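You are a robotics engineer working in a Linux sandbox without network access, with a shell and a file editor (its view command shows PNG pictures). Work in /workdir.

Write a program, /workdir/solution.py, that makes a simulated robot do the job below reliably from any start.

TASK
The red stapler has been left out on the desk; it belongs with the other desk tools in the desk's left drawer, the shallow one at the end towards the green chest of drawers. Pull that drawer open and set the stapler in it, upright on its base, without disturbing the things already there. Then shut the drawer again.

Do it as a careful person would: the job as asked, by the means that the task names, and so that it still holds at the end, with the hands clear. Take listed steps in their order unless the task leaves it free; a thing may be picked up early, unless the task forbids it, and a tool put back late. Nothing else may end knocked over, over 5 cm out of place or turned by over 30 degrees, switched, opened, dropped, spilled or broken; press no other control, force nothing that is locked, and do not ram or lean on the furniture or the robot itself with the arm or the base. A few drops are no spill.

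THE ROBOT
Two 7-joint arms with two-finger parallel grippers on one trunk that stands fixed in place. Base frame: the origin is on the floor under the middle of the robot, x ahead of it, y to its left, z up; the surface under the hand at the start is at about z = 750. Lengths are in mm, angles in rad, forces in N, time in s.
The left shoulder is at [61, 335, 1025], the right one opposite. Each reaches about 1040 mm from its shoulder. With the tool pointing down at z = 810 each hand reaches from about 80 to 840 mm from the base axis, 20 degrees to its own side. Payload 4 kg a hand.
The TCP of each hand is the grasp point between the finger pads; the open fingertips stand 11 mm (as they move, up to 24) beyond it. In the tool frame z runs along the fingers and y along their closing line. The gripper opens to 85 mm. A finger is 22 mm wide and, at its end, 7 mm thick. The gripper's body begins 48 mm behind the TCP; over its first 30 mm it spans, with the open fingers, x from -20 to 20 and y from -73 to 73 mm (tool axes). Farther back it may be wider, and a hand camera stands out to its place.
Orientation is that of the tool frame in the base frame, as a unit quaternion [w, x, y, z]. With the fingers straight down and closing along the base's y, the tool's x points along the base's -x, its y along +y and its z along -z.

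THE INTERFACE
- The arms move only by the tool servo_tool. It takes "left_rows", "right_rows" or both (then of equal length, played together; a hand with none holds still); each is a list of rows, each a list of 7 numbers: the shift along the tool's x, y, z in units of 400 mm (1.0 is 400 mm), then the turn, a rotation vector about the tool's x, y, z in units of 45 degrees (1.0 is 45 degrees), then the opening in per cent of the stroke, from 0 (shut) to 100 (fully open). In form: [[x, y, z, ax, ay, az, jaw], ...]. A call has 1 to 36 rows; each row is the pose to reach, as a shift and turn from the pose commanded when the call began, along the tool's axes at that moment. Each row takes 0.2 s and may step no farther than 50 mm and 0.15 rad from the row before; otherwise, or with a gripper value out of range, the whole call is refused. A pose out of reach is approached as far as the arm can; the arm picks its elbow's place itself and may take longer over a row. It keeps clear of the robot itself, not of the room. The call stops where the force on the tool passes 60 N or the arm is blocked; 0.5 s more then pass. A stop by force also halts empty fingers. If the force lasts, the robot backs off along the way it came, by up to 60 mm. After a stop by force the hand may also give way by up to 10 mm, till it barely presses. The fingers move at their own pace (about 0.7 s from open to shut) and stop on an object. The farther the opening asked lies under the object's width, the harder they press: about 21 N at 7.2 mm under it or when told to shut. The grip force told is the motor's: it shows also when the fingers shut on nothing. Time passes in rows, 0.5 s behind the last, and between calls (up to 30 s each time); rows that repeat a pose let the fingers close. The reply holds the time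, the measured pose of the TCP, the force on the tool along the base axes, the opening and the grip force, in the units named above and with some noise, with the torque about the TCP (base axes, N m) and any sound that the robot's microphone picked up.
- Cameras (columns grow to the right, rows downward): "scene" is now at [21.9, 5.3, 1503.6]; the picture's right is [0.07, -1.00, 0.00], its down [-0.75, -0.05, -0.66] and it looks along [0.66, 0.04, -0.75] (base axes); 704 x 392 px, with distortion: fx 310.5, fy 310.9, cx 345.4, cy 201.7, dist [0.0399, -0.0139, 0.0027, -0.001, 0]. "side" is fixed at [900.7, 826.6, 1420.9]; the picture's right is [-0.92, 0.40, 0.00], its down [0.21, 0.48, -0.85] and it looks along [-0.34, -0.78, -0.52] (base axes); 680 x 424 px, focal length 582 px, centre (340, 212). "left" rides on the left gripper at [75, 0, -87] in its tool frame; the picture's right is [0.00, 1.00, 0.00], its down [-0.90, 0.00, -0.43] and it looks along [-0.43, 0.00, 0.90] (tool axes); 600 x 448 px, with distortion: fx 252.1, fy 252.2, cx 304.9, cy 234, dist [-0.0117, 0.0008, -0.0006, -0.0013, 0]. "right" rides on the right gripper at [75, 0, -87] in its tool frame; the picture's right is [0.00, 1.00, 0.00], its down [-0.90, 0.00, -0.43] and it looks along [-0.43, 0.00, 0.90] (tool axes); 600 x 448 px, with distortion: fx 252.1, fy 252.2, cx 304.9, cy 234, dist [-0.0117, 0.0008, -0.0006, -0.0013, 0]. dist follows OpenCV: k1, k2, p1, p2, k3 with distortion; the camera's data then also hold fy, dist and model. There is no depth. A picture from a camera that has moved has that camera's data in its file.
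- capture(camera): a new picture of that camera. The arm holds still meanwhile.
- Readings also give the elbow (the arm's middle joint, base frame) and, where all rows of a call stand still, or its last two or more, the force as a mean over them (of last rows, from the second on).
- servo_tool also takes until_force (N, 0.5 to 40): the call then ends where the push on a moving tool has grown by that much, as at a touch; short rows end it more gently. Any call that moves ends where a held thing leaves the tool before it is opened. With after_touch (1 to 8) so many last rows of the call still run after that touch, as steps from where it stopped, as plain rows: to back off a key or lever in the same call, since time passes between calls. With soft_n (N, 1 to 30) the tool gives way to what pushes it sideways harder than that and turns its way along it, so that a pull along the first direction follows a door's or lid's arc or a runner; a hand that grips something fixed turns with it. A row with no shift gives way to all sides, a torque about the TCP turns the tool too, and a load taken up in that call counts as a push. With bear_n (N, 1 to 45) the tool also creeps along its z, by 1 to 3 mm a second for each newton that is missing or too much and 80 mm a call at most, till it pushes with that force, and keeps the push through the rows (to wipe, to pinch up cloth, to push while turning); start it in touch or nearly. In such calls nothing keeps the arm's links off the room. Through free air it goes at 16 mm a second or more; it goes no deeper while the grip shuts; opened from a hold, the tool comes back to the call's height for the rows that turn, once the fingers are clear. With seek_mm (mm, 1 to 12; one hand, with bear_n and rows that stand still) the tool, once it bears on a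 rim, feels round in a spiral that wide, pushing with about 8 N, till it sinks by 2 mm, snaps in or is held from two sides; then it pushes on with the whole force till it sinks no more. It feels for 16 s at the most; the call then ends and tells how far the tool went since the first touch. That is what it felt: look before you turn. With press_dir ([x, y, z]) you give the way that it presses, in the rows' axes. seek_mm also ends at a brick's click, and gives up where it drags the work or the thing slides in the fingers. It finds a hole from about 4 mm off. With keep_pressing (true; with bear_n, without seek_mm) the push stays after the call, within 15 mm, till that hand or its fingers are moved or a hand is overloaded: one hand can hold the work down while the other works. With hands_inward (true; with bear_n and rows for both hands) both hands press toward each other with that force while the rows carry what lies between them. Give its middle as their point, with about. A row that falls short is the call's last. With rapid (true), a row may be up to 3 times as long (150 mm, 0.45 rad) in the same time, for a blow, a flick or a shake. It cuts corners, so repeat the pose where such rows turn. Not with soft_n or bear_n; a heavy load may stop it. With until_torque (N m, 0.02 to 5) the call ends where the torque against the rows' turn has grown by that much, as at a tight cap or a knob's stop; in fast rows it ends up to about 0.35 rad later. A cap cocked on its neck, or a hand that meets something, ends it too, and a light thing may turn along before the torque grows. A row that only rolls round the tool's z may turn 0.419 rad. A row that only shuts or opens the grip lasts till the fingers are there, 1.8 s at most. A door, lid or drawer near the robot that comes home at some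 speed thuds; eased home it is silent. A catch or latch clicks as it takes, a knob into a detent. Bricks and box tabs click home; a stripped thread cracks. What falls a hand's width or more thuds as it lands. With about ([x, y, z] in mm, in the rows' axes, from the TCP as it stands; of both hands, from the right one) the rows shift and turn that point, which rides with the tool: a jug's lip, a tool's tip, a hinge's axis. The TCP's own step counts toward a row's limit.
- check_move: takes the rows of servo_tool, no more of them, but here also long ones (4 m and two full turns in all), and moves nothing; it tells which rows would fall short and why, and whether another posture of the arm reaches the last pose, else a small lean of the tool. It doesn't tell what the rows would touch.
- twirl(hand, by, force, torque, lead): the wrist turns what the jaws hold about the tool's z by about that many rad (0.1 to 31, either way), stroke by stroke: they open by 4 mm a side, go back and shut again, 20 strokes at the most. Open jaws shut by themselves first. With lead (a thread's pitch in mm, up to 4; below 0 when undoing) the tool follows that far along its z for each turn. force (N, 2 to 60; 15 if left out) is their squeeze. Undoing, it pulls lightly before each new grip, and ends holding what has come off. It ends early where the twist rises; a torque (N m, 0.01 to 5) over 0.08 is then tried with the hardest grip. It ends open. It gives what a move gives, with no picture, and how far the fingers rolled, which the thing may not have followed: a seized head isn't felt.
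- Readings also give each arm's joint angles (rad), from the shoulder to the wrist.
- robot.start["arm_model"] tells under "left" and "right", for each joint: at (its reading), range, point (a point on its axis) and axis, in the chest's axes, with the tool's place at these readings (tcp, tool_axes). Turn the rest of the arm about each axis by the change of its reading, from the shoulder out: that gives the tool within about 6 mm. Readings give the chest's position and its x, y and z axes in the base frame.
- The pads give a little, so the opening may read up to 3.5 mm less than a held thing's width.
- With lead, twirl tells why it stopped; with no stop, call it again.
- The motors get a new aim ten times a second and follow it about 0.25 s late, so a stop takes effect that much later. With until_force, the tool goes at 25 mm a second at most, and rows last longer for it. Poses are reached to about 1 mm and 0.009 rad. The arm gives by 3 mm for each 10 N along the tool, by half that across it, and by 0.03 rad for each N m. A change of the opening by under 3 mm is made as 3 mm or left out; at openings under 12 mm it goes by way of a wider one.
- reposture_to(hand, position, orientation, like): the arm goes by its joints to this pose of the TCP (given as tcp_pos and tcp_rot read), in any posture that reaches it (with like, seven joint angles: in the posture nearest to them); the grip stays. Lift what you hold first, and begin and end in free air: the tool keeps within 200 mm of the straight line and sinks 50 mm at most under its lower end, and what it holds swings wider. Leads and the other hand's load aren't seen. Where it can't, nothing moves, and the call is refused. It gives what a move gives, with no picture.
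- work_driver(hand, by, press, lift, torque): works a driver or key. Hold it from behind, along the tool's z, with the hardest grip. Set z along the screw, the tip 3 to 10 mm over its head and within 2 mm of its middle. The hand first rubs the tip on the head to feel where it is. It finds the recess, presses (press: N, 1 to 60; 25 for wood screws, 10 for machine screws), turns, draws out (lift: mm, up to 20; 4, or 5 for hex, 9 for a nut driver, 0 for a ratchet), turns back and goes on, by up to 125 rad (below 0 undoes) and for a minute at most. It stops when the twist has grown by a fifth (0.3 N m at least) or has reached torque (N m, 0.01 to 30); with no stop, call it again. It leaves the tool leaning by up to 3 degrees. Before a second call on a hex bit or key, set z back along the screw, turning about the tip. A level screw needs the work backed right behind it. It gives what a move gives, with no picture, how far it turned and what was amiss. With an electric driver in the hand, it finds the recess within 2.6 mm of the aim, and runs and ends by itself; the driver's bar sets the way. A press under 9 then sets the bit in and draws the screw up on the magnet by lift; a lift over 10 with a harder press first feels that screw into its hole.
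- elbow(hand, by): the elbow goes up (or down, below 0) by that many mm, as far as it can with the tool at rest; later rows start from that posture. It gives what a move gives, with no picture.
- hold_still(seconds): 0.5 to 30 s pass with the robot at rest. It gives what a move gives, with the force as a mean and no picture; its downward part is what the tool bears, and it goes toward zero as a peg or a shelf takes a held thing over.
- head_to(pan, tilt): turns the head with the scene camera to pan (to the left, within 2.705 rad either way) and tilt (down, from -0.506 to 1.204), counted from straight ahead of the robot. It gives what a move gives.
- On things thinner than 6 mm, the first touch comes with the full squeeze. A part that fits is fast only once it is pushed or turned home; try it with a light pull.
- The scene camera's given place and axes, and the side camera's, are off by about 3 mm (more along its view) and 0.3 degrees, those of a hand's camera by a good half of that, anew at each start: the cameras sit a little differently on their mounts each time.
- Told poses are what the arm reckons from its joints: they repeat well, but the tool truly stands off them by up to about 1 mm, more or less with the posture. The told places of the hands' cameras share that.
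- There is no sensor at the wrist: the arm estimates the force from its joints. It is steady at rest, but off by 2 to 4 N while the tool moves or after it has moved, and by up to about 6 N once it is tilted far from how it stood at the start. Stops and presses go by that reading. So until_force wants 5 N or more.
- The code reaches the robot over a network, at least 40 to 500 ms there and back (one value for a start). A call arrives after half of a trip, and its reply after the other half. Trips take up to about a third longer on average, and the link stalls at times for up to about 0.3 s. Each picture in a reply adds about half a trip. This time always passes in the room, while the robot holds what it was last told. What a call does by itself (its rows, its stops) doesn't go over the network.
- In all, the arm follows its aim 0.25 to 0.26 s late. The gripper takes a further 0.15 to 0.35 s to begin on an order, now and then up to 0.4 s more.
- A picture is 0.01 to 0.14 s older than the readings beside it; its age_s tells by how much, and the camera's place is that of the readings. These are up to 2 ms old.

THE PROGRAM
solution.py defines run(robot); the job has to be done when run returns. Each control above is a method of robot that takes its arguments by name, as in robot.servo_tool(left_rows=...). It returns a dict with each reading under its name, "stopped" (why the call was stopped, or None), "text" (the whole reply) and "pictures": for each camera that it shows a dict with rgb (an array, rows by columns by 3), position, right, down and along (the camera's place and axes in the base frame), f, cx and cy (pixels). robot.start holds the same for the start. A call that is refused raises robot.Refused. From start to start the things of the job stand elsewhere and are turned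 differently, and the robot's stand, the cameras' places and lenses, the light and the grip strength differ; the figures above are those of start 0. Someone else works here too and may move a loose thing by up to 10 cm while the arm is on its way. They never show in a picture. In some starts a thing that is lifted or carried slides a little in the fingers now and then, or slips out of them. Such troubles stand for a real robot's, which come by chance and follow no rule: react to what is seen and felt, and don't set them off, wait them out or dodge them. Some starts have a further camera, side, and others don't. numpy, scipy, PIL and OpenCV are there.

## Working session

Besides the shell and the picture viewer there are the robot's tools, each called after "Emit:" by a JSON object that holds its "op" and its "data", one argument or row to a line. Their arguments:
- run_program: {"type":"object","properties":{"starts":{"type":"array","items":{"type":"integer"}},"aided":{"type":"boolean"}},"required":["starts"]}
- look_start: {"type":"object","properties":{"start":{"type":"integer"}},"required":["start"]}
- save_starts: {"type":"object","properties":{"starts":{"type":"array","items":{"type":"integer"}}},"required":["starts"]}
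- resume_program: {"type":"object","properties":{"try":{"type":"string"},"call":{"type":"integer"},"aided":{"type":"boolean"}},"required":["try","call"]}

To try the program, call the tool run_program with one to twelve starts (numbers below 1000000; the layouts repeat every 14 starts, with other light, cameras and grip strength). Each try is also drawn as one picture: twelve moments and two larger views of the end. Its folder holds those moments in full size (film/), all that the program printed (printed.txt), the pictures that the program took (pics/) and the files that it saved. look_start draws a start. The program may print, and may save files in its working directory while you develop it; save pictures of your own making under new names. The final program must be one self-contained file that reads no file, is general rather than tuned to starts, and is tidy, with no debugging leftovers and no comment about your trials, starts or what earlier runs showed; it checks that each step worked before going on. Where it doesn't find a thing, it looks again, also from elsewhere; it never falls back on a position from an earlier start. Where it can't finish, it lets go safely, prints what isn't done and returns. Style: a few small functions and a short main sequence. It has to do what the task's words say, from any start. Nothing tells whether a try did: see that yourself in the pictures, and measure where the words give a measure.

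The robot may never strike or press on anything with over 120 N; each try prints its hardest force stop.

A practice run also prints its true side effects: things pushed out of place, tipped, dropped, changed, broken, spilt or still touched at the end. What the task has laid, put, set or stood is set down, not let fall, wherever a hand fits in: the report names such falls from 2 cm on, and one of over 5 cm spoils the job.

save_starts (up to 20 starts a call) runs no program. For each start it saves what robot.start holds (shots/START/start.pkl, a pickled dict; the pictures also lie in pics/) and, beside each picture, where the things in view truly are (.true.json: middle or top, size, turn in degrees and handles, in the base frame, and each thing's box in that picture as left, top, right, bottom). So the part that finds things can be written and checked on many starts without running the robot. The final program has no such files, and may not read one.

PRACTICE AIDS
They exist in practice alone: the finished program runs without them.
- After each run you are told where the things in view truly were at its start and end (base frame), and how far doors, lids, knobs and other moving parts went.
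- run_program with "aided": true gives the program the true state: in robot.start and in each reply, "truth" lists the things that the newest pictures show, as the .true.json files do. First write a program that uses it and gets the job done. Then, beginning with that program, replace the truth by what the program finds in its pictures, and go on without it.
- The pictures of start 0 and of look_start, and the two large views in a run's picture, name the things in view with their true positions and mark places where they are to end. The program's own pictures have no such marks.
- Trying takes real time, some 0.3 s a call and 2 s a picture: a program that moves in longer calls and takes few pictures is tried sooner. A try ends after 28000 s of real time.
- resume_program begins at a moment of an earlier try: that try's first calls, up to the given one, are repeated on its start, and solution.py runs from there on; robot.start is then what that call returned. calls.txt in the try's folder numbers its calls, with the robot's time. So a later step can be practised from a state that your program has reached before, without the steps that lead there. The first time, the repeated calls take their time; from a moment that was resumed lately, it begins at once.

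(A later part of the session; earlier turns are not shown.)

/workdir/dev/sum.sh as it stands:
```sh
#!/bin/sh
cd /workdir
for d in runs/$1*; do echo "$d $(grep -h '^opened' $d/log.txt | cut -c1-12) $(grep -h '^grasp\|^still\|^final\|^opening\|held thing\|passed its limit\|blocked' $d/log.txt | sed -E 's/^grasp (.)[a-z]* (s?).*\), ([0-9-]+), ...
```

View /workdir/pics/a.png

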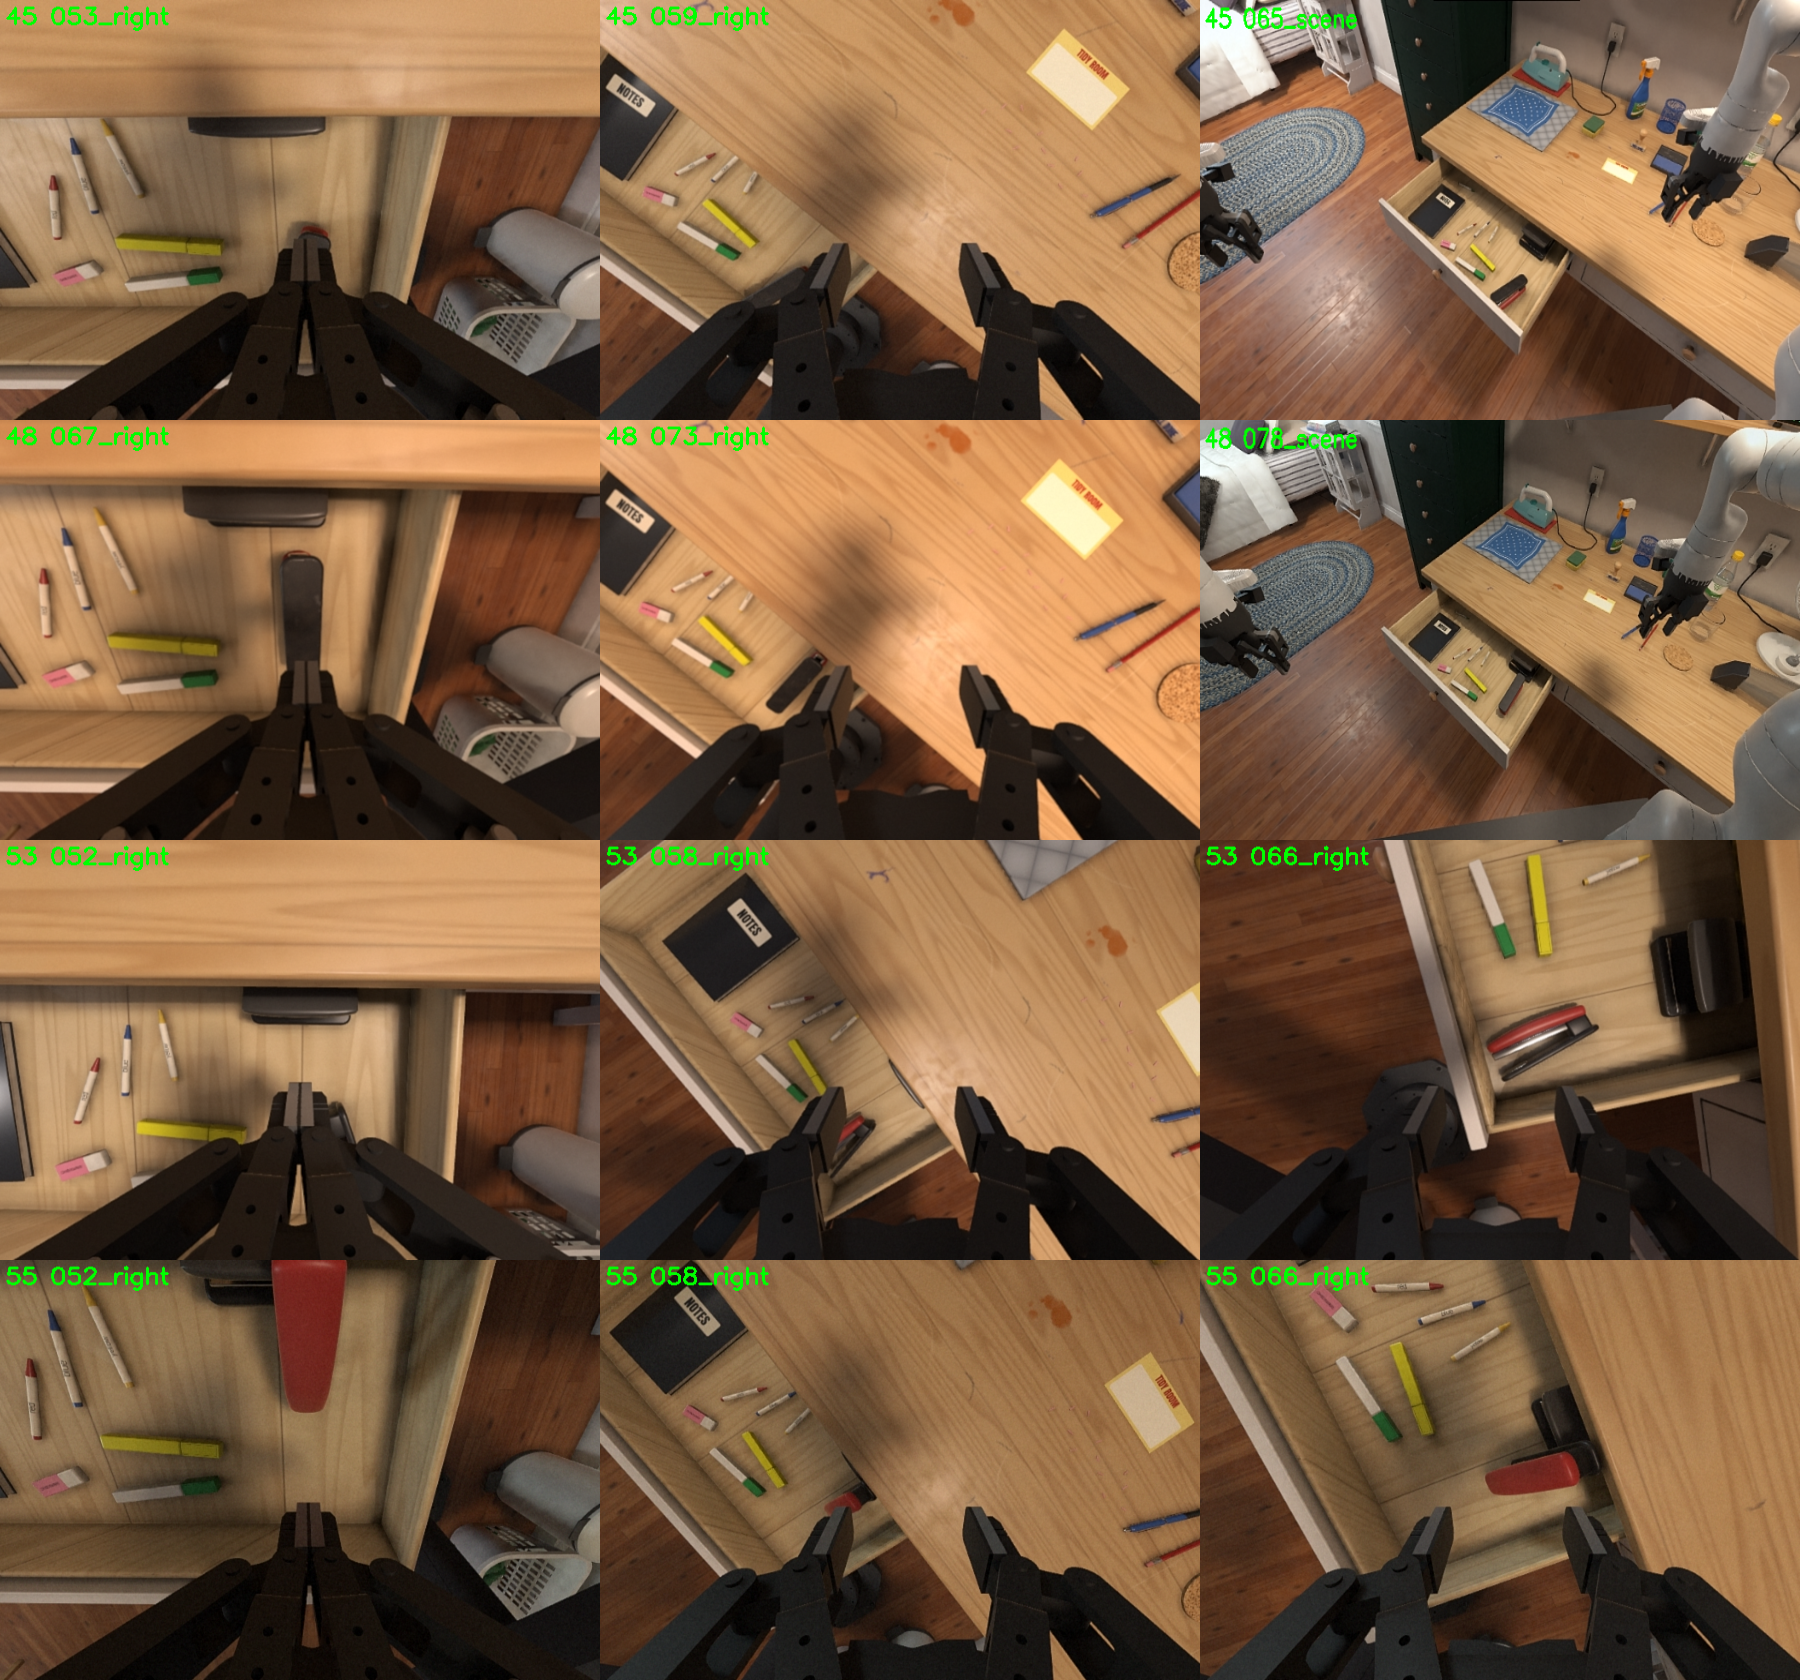

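Emit:
{"op": "run_program", "data": {
  "starts": [56,57,58,59,60,61,62,63,64,65,66,67]
}}

```text
start 56: the program ran to its end; ended at 164 s after 64 calls; force stops 0; side effects: none; picture: runs/015_start56/film.png
truly, at the start (base frame, mm): desk left drawer middle [893.0, -175.0, 633.0], slid to 0.0 (shut 0.0, open 380.0); stapler middle [788.0, -326.0, 766.0], turned -144.0 degrees; stapler arm middle [787.0, -327.0, 791.0], turned to -0.0 degrees (shut 0.0, open 9.0); index card middle [771.0, -544.0, 750.0], its own corners [[785.0, -472.0, 750.0], [700.0, -566.0, 750.0], [757.0, -617.0, 750.0], [842.0, -523.0, 750.0]], 100% lying open; pen middle [598.0, -633.0, 755.0], turned -65.0 degrees; pencil middle [569.0, -689.0, 754.0], turned -53.0 degrees
truly, at the end (base frame, mm): desk left drawer middle [893.0, -175.0, 633.0], slid to -0.0 (shut 0.0, open 380.0); stapler middle [700.0, -317.0, 623.0], turned 134.0 degrees; pen middle [598.0, -633.0, 755.0], turned -65.0 degrees; pencil middle [569.0, -689.0, 754.0], turned -53.0 degrees; coaster middle [488.0, -742.0, 753.0], turned -135.0 degrees
truly, parts that move: desk left drawer slides from 0 (shut) to 380 (open) mm: 0 at the start, 0 to 337.6 on the way, -0 at the end; stapler arm turns from 0 (shut) to 9 (open) degrees: -0 at the start, -0 to -0 on the way, -0 at the end; notebook cover turns from 0 (shut) to 175 (open) degrees: -0 at the start, -0 to -0 on the way, -0 at the end; hole punch lever turns from 0 (shut) to 16 (open) degrees: -0 at the start, -0 to -0 on the way, -0 at the end
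The stapler stands in the drawer, and the drawer is shut.

start 57: the program ran to its end; ended at 153 s after 64 calls; force stops 0; side effects: none; picture: runs/015_start57/film.png
truly, at the start (base frame, mm): desk left drawer middle [964.0, -246.0, 633.0], slid to 0.0 (shut 0.0, open 380.0); stapler middle [784.0, -199.0, 766.0], turned -148.0 degrees; stapler arm middle [783.0, -199.0, 791.0], turned to -0.0 degrees (shut 0.0, open 9.0)
truly, at the end (base frame, mm): desk left drawer middle [964.0, -246.0, 633.0], slid to 0.0 (shut 0.0, open 380.0); stapler middle [772.0, -387.0, 623.0], turned 135.0 degrees
truly, parts that move: desk left drawer slides from 0 (shut) to 380 (open) mm: 0 at the start, 0 to 336.4 on the way, 0 at the end; stapler arm turns from 0 (shut) to 9 (open) degrees: -0 at the start, -0 to -0 on the way, -0 at the end; notebook cover turns from 0 (shut) to 175 (open) degrees: -0 at the start, -0 to -0 on the way, -0 at the end; hole punch lever turns from 0 (shut) to 16 (open) degrees: -0 at the start, -0 to -0 on the way, -0 at the end
The stapler stands in the drawer, and the drawer is shut.

start 58: the program ran to its end; ended at 180 s after 92 calls; force stops 0; side effects: none; picture: runs/015_start58/film.png
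truly, at the start (base frame, mm): desk left drawer middle [928.0, -210.0, 633.0], slid to 0.0 (shut 0.0, open 380.0); stapler middle [806.0, -147.0, 766.0], turned -48.0 degrees; stapler arm middle [807.0, -148.0, 791.0], turned to -0.0 degrees (shut 0.0, open 9.0)
truly, at the end (base frame, mm): desk left drawer middle [928.0, -210.0, 633.0], slid to 0.0 (shut 0.0, open 380.0); stapler middle [733.0, -353.0, 623.0], turned -45.0 degrees; pen middle [640.0, -626.0, 755.0], turned -65.0 degrees; pencil middle [612.0, -682.0, 754.0], turned -53.0 degrees; coaster middle [523.0, -778.0, 753.0], turned -135.0 degrees
truly, parts that move: desk left drawer slides from 0 (shut) to 380 (open) mm: 0 at the start, 0 to 338.1 on the way, 0 at the end; stapler arm turns from 0 (shut) to 9 (open) degrees: -0 at the start, -0 to 0.6 on the way, -0 at the end; notebook cover turns from 0 (shut) to 175 (open) degrees: -0 at the start, -0 to -0 on the way, -0 at the end; hole punch lever turns from 0 (shut) to 16 (open) degrees: -0 at the start, -0 to -0 on the way, -0 at the end
The stapler stands in the drawer, and the drawer is shut.

start 59: the program ran to its end; ended at 148 s after 64 calls; force stops 0; side effects: none; picture: runs/015_start59/film.png
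truly, at the start (base frame, mm): desk left drawer middle [964.0, -246.0, 633.0], slid to 0.0 (shut 0.0, open 380.0); stapler middle [693.0, -416.0, 766.0], turned 127.0 degrees; stapler arm middle [692.0, -415.0, 791.0], turned to -0.0 degrees (shut 0.0, open 9.0)
truly, at the end (base frame, mm): desk left drawer middle [964.0, -246.0, 633.0], slid to -0.0 (shut 0.0, open 380.0); stapler middle [773.0, -385.0, 623.0], turned 135.0 degrees; stapler arm middle [772.0, -384.0, 648.0], turned to -0.0 degrees (shut 0.0, open 9.0)
truly, parts that move: desk left drawer slides from 0 (shut) to 380 (open) mm: 0 at the start, 0 to 338 on the way, -0 at the end; stapler arm turns from 0 (shut) to 9 (open) degrees: -0 at the start, -0 to 0.1 on the way, -0 at the end; notebook cover turns from 0 (shut) to 175 (open) degrees: -0 at the start, -0 to -0 on the way, -0 at the end; hole punch lever turns from 0 (shut) to 16 (open) degrees: -0 at the start, -0 to -0 on the way, -0 at the end
The stapler stands in the drawer, and the drawer is shut.

start 60: the program ran to its end; ended at 182 s after 81 calls; force stops 0; side effects: none; picture: runs/015_start60/film.png
truly, at the start (base frame, mm): desk left drawer middle [964.0, -175.0, 633.0], slid to 0.0 (shut 0.0, open 380.0); stapler middle [922.0, -8.0, 766.0], turned -176.0 degrees
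truly, at the end (base frame, mm): desk left drawer middle [964.0, -175.0, 633.0], slid to -0.0 (shut 0.0, open 380.0); stapler middle [770.0, -317.0, 623.0], turned 136.0 degrees; pen middle [673.0, -628.0, 755.0], turned -65.0 degrees; coaster middle [559.0, -742.0, 753.0], turned -135.0 degrees; pencil middle [645.0, -684.0, 754.0], turned -53.0 degrees
truly, parts that move: desk left drawer slides from 0 (shut) to 380 (open) mm: 0 at the start, 0 to 340.2 on the way, -0 at the end; stapler arm turns from 0 (shut) to 9 (open) degrees: -0 at the start, -0 to 0.2 on the way, -0 at the end; notebook cover turns from 0 (shut) to 175 (open) degrees: -0 at the start, -0 to -0 on the way, -0 at the end; hole punch lever turns from 0 (shut) to 16 (open) degrees: -0 at the start, -0 to -0 on the way, -0 at the end
The stapler stands in the drawer, and the drawer is shut.

start 61: the program ran to its end; ended at 169 s after 65 calls; force stops 0; side effects: none; picture: runs/015_start61/film.png
truly, at the start (base frame, mm): desk left drawer middle [964.0, -246.0, 633.0], slid to 0.0 (shut 0.0, open 380.0); stapler middle [693.0, -328.0, 766.0], turned -165.0 degrees; stapler arm middle [692.0, -328.0, 791.0], turned to -0.0 degrees (shut 0.0, open 9.0); pen middle [708.0, -664.0, 755.0], turned -65.0 degrees; pencil middle [680.0, -720.0, 754.0], turned -53.0 degrees
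truly, at the end (base frame, mm): desk left drawer middle [964.0, -246.0, 633.0], slid to 0.0 (shut 0.0, open 380.0); stapler middle [774.0, -390.0, 623.0], turned 136.0 degrees; stapler arm middle [773.0, -389.0, 648.0], turned to -0.0 degrees (shut 0.0, open 9.0)
truly, parts that move: desk left drawer slides from 0 (shut) to 380 (open) mm: 0 at the start, 0 to 334.6 on the way, 0 at the end; stapler arm turns from 0 (shut) to 9 (open) degrees: -0 at the start, -0 to 1.2 on the way, -0 at the end; notebook cover turns from 0 (shut) to 175 (open) degrees: -0 at the start, -0 to -0 on the way, -0 at the end; hole punch lever turns from 0 (shut) to 16 (open) degrees: -0 at the start, -0 to -0 on the way, -0 at the end
The stapler stands in the drawer, and the drawer is shut.

start 62: the program ran to its end; ended at 172 s after 64 calls; force stops 0; side effects: none; picture: runs/015_start62/film.png
truly, at the start (base frame, mm): desk left drawer middle [928.0, -210.0, 633.0], slid to 0.0 (shut 0.0, open 380.0); stapler middle [724.0, -423.0, 766.0], turned 38.0 degrees; stapler arm middle [725.0, -422.0, 791.0], turned to -0.0 degrees (shut 0.0, open 9.0); pen middle [644.0, -657.0, 755.0], turned -65.0 degrees; index card middle [806.0, -580.0, 750.0], its own corners [[820.0, -507.0, 750.0], [735.0, -601.0, 750.0], [792.0, -652.0, 750.0], [877.0, -558.0, 750.0]], 100% lying open; pencil middle [615.0, -714.0, 754.0], turned -53.0 degrees
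truly, at the end (base frame, mm): desk left drawer middle [928.0, -210.0, 633.0], slid to 0.0 (shut 0.0, open 380.0); stapler middle [759.0, -335.0, 623.0], turned -45.0 degrees; pen middle [644.0, -657.0, 755.0], turned -65.0 degrees; pencil middle [615.0, -714.0, 754.0], turned -53.0 degrees; stapler arm middle [760.0, -336.0, 648.0], turned to -0.0 degrees (shut 0.0, open 9.0); coaster middle [523.0, -778.0, 753.0], turned -135.0 degrees
truly, parts that move: desk left drawer slides from 0 (shut) to 380 (open) mm: 0 at the start, 0 to 337.1 on the way, 0 at the end; stapler arm turns from 0 (shut) to 9 (open) degrees: -0 at the start, -0 to 0.2 on the way, -0 at the end; notebook cover turns from 0 (shut) to 175 (open) degrees: -0 at the start, -0 to -0 on the way, -0 at the end; hole punch lever turns from 0 (shut) to 16 (open) degrees: -0 at the start, -0 to -0 on the way, -0 at the end
The stapler stands in the drawer, and the drawer is shut.

start 63: the program ran to its end; ended at 160 s after 65 calls; force stops 0; side effects: none; picture: runs/015_start63/film.png
truly, at the start (base frame, mm): desk left drawer middle [964.0, -246.0, 633.0], slid to 0.0 (shut 0.0, open 380.0); stapler middle [748.0, -175.0, 766.0], turned 44.0 degrees; stapler arm middle [749.0, -174.0, 791.0], turned to -0.0 degrees (shut 0.0, open 9.0); pen middle [716.0, -656.0, 755.0], turned -65.0 degrees
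truly, at the end (base frame, mm): desk left drawer middle [964.0, -246.0, 633.0], slid to 0.0 (shut 0.0, open 380.0); stapler middle [769.0, -385.0, 623.0], turned -44.0 degrees
truly, parts that move: desk left drawer slides from 0 (shut) to 380 (open) mm: 0 at the start, 0 to 339.4 on the way, 0 at the end; stapler arm turns from 0 (shut) to 9 (open) degrees: -0 at the start, -0 to -0 on the way, -0 at the end; notebook cover turns from 0 (shut) to 175 (open) degrees: -0 at the start, -0 to -0 on the way, -0 at the end; hole punch lever turns from 0 (shut) to 16 (open) degrees: -0 at the start, -0 to -0 on the way, -0 at the end
The stapler stands in the drawer, and the drawer is shut.

start 64: the program ran to its end; ended at 148 s after 64 calls; force stops 0; side effects: none; picture: runs/015_start64/film.png
truly, at the start (base frame, mm): desk left drawer middle [964.0, -246.0, 633.0], slid to 0.0 (shut 0.0, open 380.0); stapler middle [837.0, -358.0, 766.0], turned -112.0 degrees; stapler arm middle [837.0, -359.0, 791.0], turned to -0.0 degrees (shut 0.0, open 9.0); pen middle [674.0, -660.0, 755.0], turned -65.0 degrees; pencil middle [646.0, -716.0, 754.0], turned -53.0 degrees
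truly, at the end (base frame, mm): desk left drawer middle [964.0, -246.0, 633.0], slid to 0.0 (shut 0.0, open 380.0); stapler middle [779.0, -376.0, 623.0], turned 135.0 degrees; stapler arm middle [778.0, -375.0, 648.0], turned to -0.0 degrees (shut 0.0, open 9.0); pen middle [674.0, -660.0, 755.0], turned -65.0 degrees
truly, parts that move: desk left drawer slides from 0 (shut) to 380 (open) mm: 0 at the start, 0 to 335.9 on the way, 0 at the end; stapler arm turns from 0 (shut) to 9 (open) degrees: -0 at the start, -0 to 0.3 on the way, -0 at the end; notebook cover turns from 0 (shut) to 175 (open) degrees: -0 at the start, -0 to -0 on the way, -0 at the end; hole punch lever turns from 0 (shut) to 16 (open) degrees: -0 at the start, -0 to -0 on the way, -0 at the end
The stapler stands in the drawer, and the drawer is shut.

start 65: the program ran to its end; ended at 143 s after 65 calls; force stops 0; side effects: none; picture: runs/015_start65/film.png
truly, at the start (base frame, mm): desk left drawer middle [964.0, -246.0, 633.0], slid to 0.0 (shut 0.0, open 380.0); stapler middle [638.0, -423.0, 766.0], turned -138.0 degrees; stapler arm middle [637.0, -424.0, 791.0], turned to -0.0 degrees (shut 0.0, open 9.0); pen middle [664.0, -708.0, 755.0], turned -65.0 degrees; pencil middle [636.0, -764.0, 754.0], turned -53.0 degrees; index card middle [841.0, -615.0, 750.0], its own corners [[856.0, -543.0, 750.0], [771.0, -637.0, 750.0], [827.0, -688.0, 750.0], [912.0, -593.0, 750.0]], 100% lying open; coaster middle [559.0, -813.0, 753.0], turned -135.0 degrees
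truly, at the end (base frame, mm): desk left drawer middle [964.0, -246.0, 633.0], slid to -0.0 (shut 0.0, open 380.0); stapler middle [775.0, -386.0, 623.0], turned 134.0 degrees; stapler arm middle [774.0, -385.0, 648.0], turned to -0.0 degrees (shut 0.0, open 9.0)
truly, parts that move: desk left drawer slides from 0 (shut) to 380 (open) mm: 0 at the start, 0 to 337.7 on the way, -0 at the end; stapler arm turns from 0 (shut) to 9 (open) degrees: -0 at the start, -0 to -0 on the way, -0 at the end; notebook cover turns from 0 (shut) to 175 (open) degrees: -0 at the start, -0 to -0 on the way, -0 at the end; hole punch lever turns from 0 (shut) to 16 (open) degrees: -0 at the start, -0 to -0 on the way, -0 at the end
The stapler stands in the drawer, and the drawer is shut.

start 66: the program ran to its end; ended at 155 s after 64 calls; force stops 0; side effects: none; picture: runs/015_start66/film.png
truly, at the start (base frame, mm): desk left drawer middle [928.0, -140.0, 633.0], slid to 0.0 (shut 0.0, open 380.0); stapler middle [798.0, -44.0, 766.0], turned -145.0 degrees; stapler arm middle [797.0, -45.0, 791.0], turned to -0.0 degrees (shut 0.0, open 9.0)
truly, at the end (base frame, mm): desk left drawer middle [928.0, -140.0, 633.0], slid to 0.0 (shut 0.0, open 380.0); stapler middle [733.0, -278.0, 623.0], turned 135.0 degrees; pen middle [627.0, -603.0, 755.0], turned -65.0 degrees; coaster middle [523.0, -707.0, 753.0], turned -135.0 degrees; pencil middle [599.0, -660.0, 754.0], turned -53.0 degrees; stapler arm middle [732.0, -277.0, 648.0], turned to -0.0 degrees (shut 0.0, open 9.0)
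truly, parts that move: desk left drawer slides from 0 (shut) to 380 (open) mm: 0 at the start, 0 to 336.6 on the way, 0 at the end; stapler arm turns from 0 (shut) to 9 (open) degrees: -0 at the start, -0 to -0 on the way, -0 at the end; notebook cover turns from 0 (shut) to 175 (open) degrees: -0 at the start, -0 to -0 on the way, -0 at the end; hole punch lever turns from 0 (shut) to 16 (open) degrees: -0 at the start, -0 to -0 on the way, -0 at the end
The stapler stands in the drawer, and the drawer is shut.

start 67: the program ran to its end; ended at 170 s after 65 calls; force stops 0; side effects: none; picture: runs/015_start67/film.png
truly, at the start (base frame, mm): desk left drawer middle [964.0, -246.0, 633.0], slid to 0.0 (shut 0.0, open 380.0); stapler middle [767.0, -240.0, 766.0], turned 109.0 degrees; stapler arm middle [766.0, -239.0, 791.0], turned to -0.0 degrees (shut 0.0, open 9.0); pen middle [717.0, -655.0, 755.0], turned -65.0 degrees
truly, at the end (base frame, mm): desk left drawer middle [964.0, -246.0, 633.0], slid to 0.0 (shut 0.0, open 380.0); stapler middle [771.0, -389.0, 623.0], turned 135.0 degrees; stapler arm middle [770.0, -388.0, 648.0], turned to -0.0 degrees (shut 0.0, open 9.0)
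truly, parts that move: desk left drawer slides from 0 (shut) to 380 (open) mm: 0 at the start, 0 to 335.5 on the way, 0 at the end; stapler arm turns from 0 (shut) to 9 (open) degrees: -0 at the start, -0 to -0 on the way, -0 at the end; notebook cover turns from 0 (shut) to 175 (open) degrees: -0 at the start, -0 to -0 on the way, -0 at the end; hole punch lever turns from 0 (shut) to 16 (open) degrees: -0 at the start, -0 to -0 on the way, -0 at the end
The stapler stands in the drawer, and the drawer is shut.
```

```bash
cd /workdir; dev/sum.sh 015; cat runs/015_start58/log.txt | cut -c1-170 | sed -n 25,100p
```

```text
runs/015_start56 opened 339.1 Gr(6,0) s(-1,-0) s(-2,-0) F(-158,-234) o-0.4  z=640.2 
runs/015_start57 opened 338.1 Gr(9,0) s(-1,-0) s(-1,-1) F(-154,-235) o1.43  z=640. 
runs/015_start58 opened 339.7 Gr(33,0) s(2,-1) s(75,-26) Gr(45,0) s(1,-1) s(1,-2) Gr(0,0) s(4,-1) s(3,-2) F(-161,-234) o0.15  z=639.6 
runs/015_start59 opened 338.7 Gr(0,0) s(-2,-1) s(-2,-0) F(-157,-234) o0.21  z=638.8 
runs/015_start60 opened 339.9 Gr(45,0) s(7,-0) s(7,-1) Gr(0,0) s(-2,-0) s(-2,-0) F(-161,-235) o-1.7  z=638.8 
runs/015_start61 opened 339.8 Gr(0,0) s(-0,-0) s(-1,-1) F(-157,-236) o4.24  z=658.5 
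runs/015_start62 opened 339.7 Gr(0,0) s(1,-3) s(1,-4) F(-158,-212) o0.79  z=639.2 
runs/015_start63 opened 338.5 Gr(3,0) s(0,1) s(0,2) F(-161,-235) o0.91  z=639.7 
runs/015_start64 opened 339.5 Gr(27,-6) s(0,0) s(0,-0) F(-164,-218) o-0.6  z=646.2 
runs/015_start65 opened 339.6 Gr(0,0) s(-2,1) s(-3,0) F(-155,-230) o-0.6  z=638.7 
runs/015_start66 opened 338.9 Gr(18,0) s(0,0) s(1,-0) F(-160,-233) o-0.8  z=641.4 
runs/015_start67 opened 339.3 Gr(12,0) s(-3,2) s(-3,1) F(-160,-239) o0.57  z=641.7 
intersect [ 809.  -143.8  792.4] [0.022, 0.022] [[140.151, 36.444], [142.593, 35.749]]
cover [array([ 809. , -143.8,  792.4]), array([ 0.7, -0.7, -0. ]), 142.876, 35.819] -47.731 [84.166, -38.577]
grasp right [array([ 0.7, -0.7, -0. ]), 33, 0]
right [ 781.9 -113.6  851.7] w 75.1 F [1.4, -0.8, -0.5] q [0.564, 1.19, 0.213, 0.609, 0.38, 1.227, -1.438] t 77.2 None []
still 2.832 -1.942 -1.0 142.363 37.09
right [ 808.7 -142.9  786.3] w 75.1 F [0.4, 0.5, 0.9] q [0.504, 1.304, 0.218, 0.559, 0.374, 1.147, -1.429] t 81.7 None []
still 75.9 -26.068 -0.999 129.809 39.382
right [ 788.6 -121.6  832.1] w 75.1 F [1.1, 0.0, -0.2] q [0.552, 1.218, 0.222, 0.607, 0.374, 1.196, -1.438] t 82.8 None []
right [ 788.8 -121.4  860.1] w 75.1 F [0.4, -0.1, -0.6] q [0.546, 1.192, 0.22, 0.572, 0.368, 1.248, -1.408] t 83.6 None []
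right [ 752.2 -114.7 1007. ] w 75.1 F [0.6, 0.1, -1.2] q [0.204, 0.86, -0.286, 0.733, 0.241, 1.251, -0.084] t 86.2 None []
right [ 773.3 -195.7 1006.7] w 75.1 F [0.6, 0.5, 0.2] q [0.089, 0.869, -0.298, 0.719, 0.26, 1.264, -0.101] t 87.5 None []
intersect [ 848.9 -220.4  796.7] [0.018, 0.018] [[135.934, 36.707], [140.764, 35.409]]
cover [array([ 848.9, -220.4,  796.7]), array([ 0.6, -0.8, -0. ]), 139.126, 34.997] -50.978 [166.322, -65.091]
grasp right [array([ 0.6, -0.8, -0. ]), 45, 0]
right [ 810.5 -174.5  842.2] w 75.1 F [1.0, -1.2, 0.9] q [0.59, 1.244, 0.374, 0.672, 0.461, 1.131, -1.559] t 90.9 None []
still 1.673 -1.96 -1.0 139.621 37.523
right [ 845.8 -213.1  792.3] w 75.1 F [0.5, -1.0, 0.8] q [0.499, 1.367, 0.372, 0.545, 0.449, 1.094, -1.525] t 95.4 None []
still 1.159 -2.99 -1.0 118.253 39.07
right [ 844.9 -213.5  791. ] w 36.4 F [2.1, -0.7, 0.2] q [0.503, 1.365, 0.375, 0.555, 0.45, 1.086, -1.534] t 97.6 None []
right [ 843.8 -214.2  809.4] w 36.4 F [0.8, 0.1, -2.3] q [0.503, 1.335, 0.372, 0.562, 0.449, 1.103, -1.515] t 98.8 None []
right [ 626.  -329.6  809.7] w 36.4 F [1.9, -0.5, -1.9] q [0.815, 0.942, 0.688, 1.827, 0.679, 0.347, -1.946] t 102.1 None []
right [ 624.8 -328.5  790.7] w 36.4 F [1.8, -0.6, 0.5] q [0.831, 0.993, 0.709, 1.836, 0.674, 0.295, -1.974] t 104.2 stopped in row 5 (right hand): the force on the tool c
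right [ 625.1 -328.2  790.3] w 36.4 F [0.8, -0.1, 4.4] q [0.834, 0.998, 0.712, 1.831, 0.67, 0.302, -1.979] t 105.0 None []
right [ 625.1 -328.2  790.3] w 56.4 F [1.9, -0.1, 0.6] q [0.833, 0.998, 0.71, 1.831, 0.668, 0.304, -1.977] t 107.3 None []
right [ 600.  -298.7  826.5] w 56.4 F [1.8, -0.3, -0.8] q [0.918, 0.895, 0.703, 1.869, 0.648, 0.405, -1.958] t 109.0 None []
right [ 600.4 -298.6  860.3] w 56.4 F [1.2, 0.2, -0.4] q [0.911, 0.813, 0.693, 1.857, 0.644, 0.475, -1.897] t 109.8 None []
right [ 582.9 -293.  1007.7] w 56.4 F [1.3, 0.2, -1.3] q [-0.333, 0.393, -0.569, 1.616, 0.309, 0.89, -0.243] t 112.2 None []
right [ 582.4 -375.9 1006.1] w 56.4 F [0.6, 0.5, 0.5] q [-0.457, 0.387, -0.508, 1.613, 0.26, 0.888, -0.208] t 113.5 None []
intersect [ 633.8 -333.4  791.3] [0.012, 0.012] [[139.936, 36.016], [141.939, 35.283]]
cover [array([ 633.8, -333.4,  791.3]), array([ 0.6, -0.8, -0. ]), 142.717, 35.476] -51.785 [92.285, -296.557]
grasp right [array([ 0.6, -0.8, -0. ]), 0, 0]
right [ 633.8 -332.7  856.3] w 75.7 F [0.2, 0.9, -0.9] q [-0.131, 0.813, -0.243, 1.281, 0.202, 1.075, -1.038] t 116.0 None []
still 4.278 -1.692 -1.0 152.061 36.76
right [ 633.9 -333.8  781.5] w 75.7 F [-0.1, 0.1, 1.6] q [-0.12, 0.913, -0.211, 1.342, 0.215, 0.911, -1.047] t 119.7 None []
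still 3.813 -2.016 -1.0 130.757 39.752
right [ 633.9 -333.3  782.2] w 36.7 F [0.4, -0.2, 0.3] q [-0.119, 0.913, -0.211, 1.339, 0.215, 0.915, -1.047] t 122.6 None []
right [ 634.  -333.7  802. ] w 36.7 F [-0.3, -0.9, -2.7] q [-0.12, 0.883, -0.215, 1.326, 0.206, 0.956, -1.04] t 124.5 None []
spots [[47.6, [-159.743, -237.0]], [38.048, [-109.743, -183.0]], [38.048, [-109.743, -183.0]]]
right [ 659.3 -275.   801.4] w 37.2 F [0.6, -0.4, -1.2] q [-0.031, 0.946, -0.253, 1.199, 0.243, 1.026, -1.025] t 126.3 None []
right [ 496.4 -114.8  803. ] w 37.2 F [-0.6, -0.3, -2.0] q [0.305, 0.726, -0.237, 1.686, 0.23, 0.756, -1.433] t 129.2 None []
right [ 495.6 -113.8  683.2] w 37.2 F [0.7, 0.1, -1.5] q [0.361, 0.955, -0.152, 1.714, 0.264, 0.492, -1.461] t 131.0 None []
right [ 495.8 -113.8  639.6] w 35.5 F [0.2, 1.8, 3.8] q [0.377, 1.047, -0.124, 1.696, 0.265, 0.412, -1.463] t 134.1 None []
right [ 495.5 -113.7  639.9] w 56.4 F [0.9, -0.1, 0.6] q [0.374, 1.047, -0.127, 1.695, 0.264, 0.417, -1.459] t 135.9 None []
right [ 494.8 -115.3  693.9] w 56.4 F [1.3, 0.7, -0.6] q [0.363, 0.93, -0.145, 1.719, 0.243, 0.51, -1.438] t 136.9 None []
right [ 495.6 -114.5  860. ] w 56.4 F [1.1, 0.1, 0.0] q [0.309, 0.632, -0.232, 1.637, 0.176, 0.894, -1.386] t 138.5 None []
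right [436.  -98.9 863.9] w 56.4 F [1.3, -0.2, 1.2] q [0.162, 0.452, -0.504, 2.107, 0.632, 0.38, -0.583] t 141.4 None []
right [ 471.3 -171.6  864. ] w 56.4 F [1.6, -0.3, 0.0] q [0.009, 0.442, -0.463, 2.108, 0.579, 0.37, -0.548] t 142.7 None []
intersect [ 496.6 -111.   650.9] [0.318, 0.318] [[139.658, 35.037], [142.344, 35.03]]
final [array([ 496.6, -111. ,  650.9]), array([ 0.7, -0.7, -0. ]), 141.956, 34.935] [-161.553, -234.245]
right [ 399.5 -470.2 1050.4] w 56.4 F [0.2, 0.2, -0.6] q [-0.66, 0.168, -0.316, 1.672, 0.054, 1.311, 0.335] t 146.3 None []
left [515.7 198.2 818.5] w 60.9 F [0.4, 1.5, 0.6] q [-0.061, 0.646, -0.41, 1.874, 0.309, 0.534, 0.267] t 149.2 None []
left [513.5 202.1 660.1] w 60.9 F [0.4, -0.3, 0.6] q [-0.318, 1.189, -0.351, 2.222, 0.415, -0.681, 0.644] t 151.1 None []
left [530.5 183.4 659.7] w 60.9 F [-0.2, 1.5, -0.3] q [-0.267, 1.183, -0.367, 2.168, 0.379, -0.641, 0.62] t 152.6 None []
left [532.8 186.  660.4] w 35.2 F [1.5, 2.4, 0.5] q [-0.272, 1.185, -0.365, 2.171, 0.377, -0.654, 0.621] t 154.2 None []
left [727.7  -8.4 656.7] w 35.2 F [-0.6, 8.3, 4.9] q [-0.14, 1.737, -0.651, 1.395, 0.841, -0.887, 0.438] t 165.9 None []
left [763.5 -44.  656.4] w 35.2 F [0.0, 9.3, 7.0] q [-0.051, 1.756, -0.681, 1.225, 0.84, -0.798, 0.361] t 168.4 None []
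left [771.4 -51.8 656.2] w 35.2 F [-0.2, 0.8, 1.4] q [-0.028, 1.759, -0.686, 1.187, 0.829, -0.782, 0.349] t 171.4 stopped in row 12 (left hand): the force on the tool cha
left [771.6 -52.  656.1] w 35.2 F [-0.7, 1.2, 1.5] q [-0.026, 1.759, -0.686, 1.185, 0.829, -0.78, 0.347] t 172.9 stopped in row 5 (left hand): the force on the tool chang
left [771.6 -52.  656. ] w 60.9 F [-0.2, 1.1, 1.5] q [-0.026, 1.759, -0.686, 1.185, 0.829, -0.78, 0.347] t 174.5 None []
left [757.1 -38.4 656.5] w 60.9 F [2.5, 0.1, 1.9] q [-0.061, 1.749, -0.672, 1.26, 0.82, -0.822, 0.384] t 175.3 None []
left [673.  -32.4 633.2] w 60.9 F [1.6, -0.1, 1.3] q [-0.091, 1.791, -0.63, 1.489, 0.763, -1.019, 0.557] t 176.4 None []
left [751.1  44.8 635.3] w 60.9 F [0.0, -0.2, 0.1] q [-0.202, 1.761, -0.578, 1.293, 1.014, -0.88, 0.255] t 177.9 None []
intersect [776.8 -56.3 653.9] [0.199, 0.199] [[35.947, 30.031], [35.576, 31.692]]
opening 0.155 True
left [632.7  81.5 715.1] w 60.9 F [1.3, -0.1, 1.3] q [-0.335, 1.524, -0.559, 1.915, 0.75, -1.031, 0.609] t 179.8 None []
```

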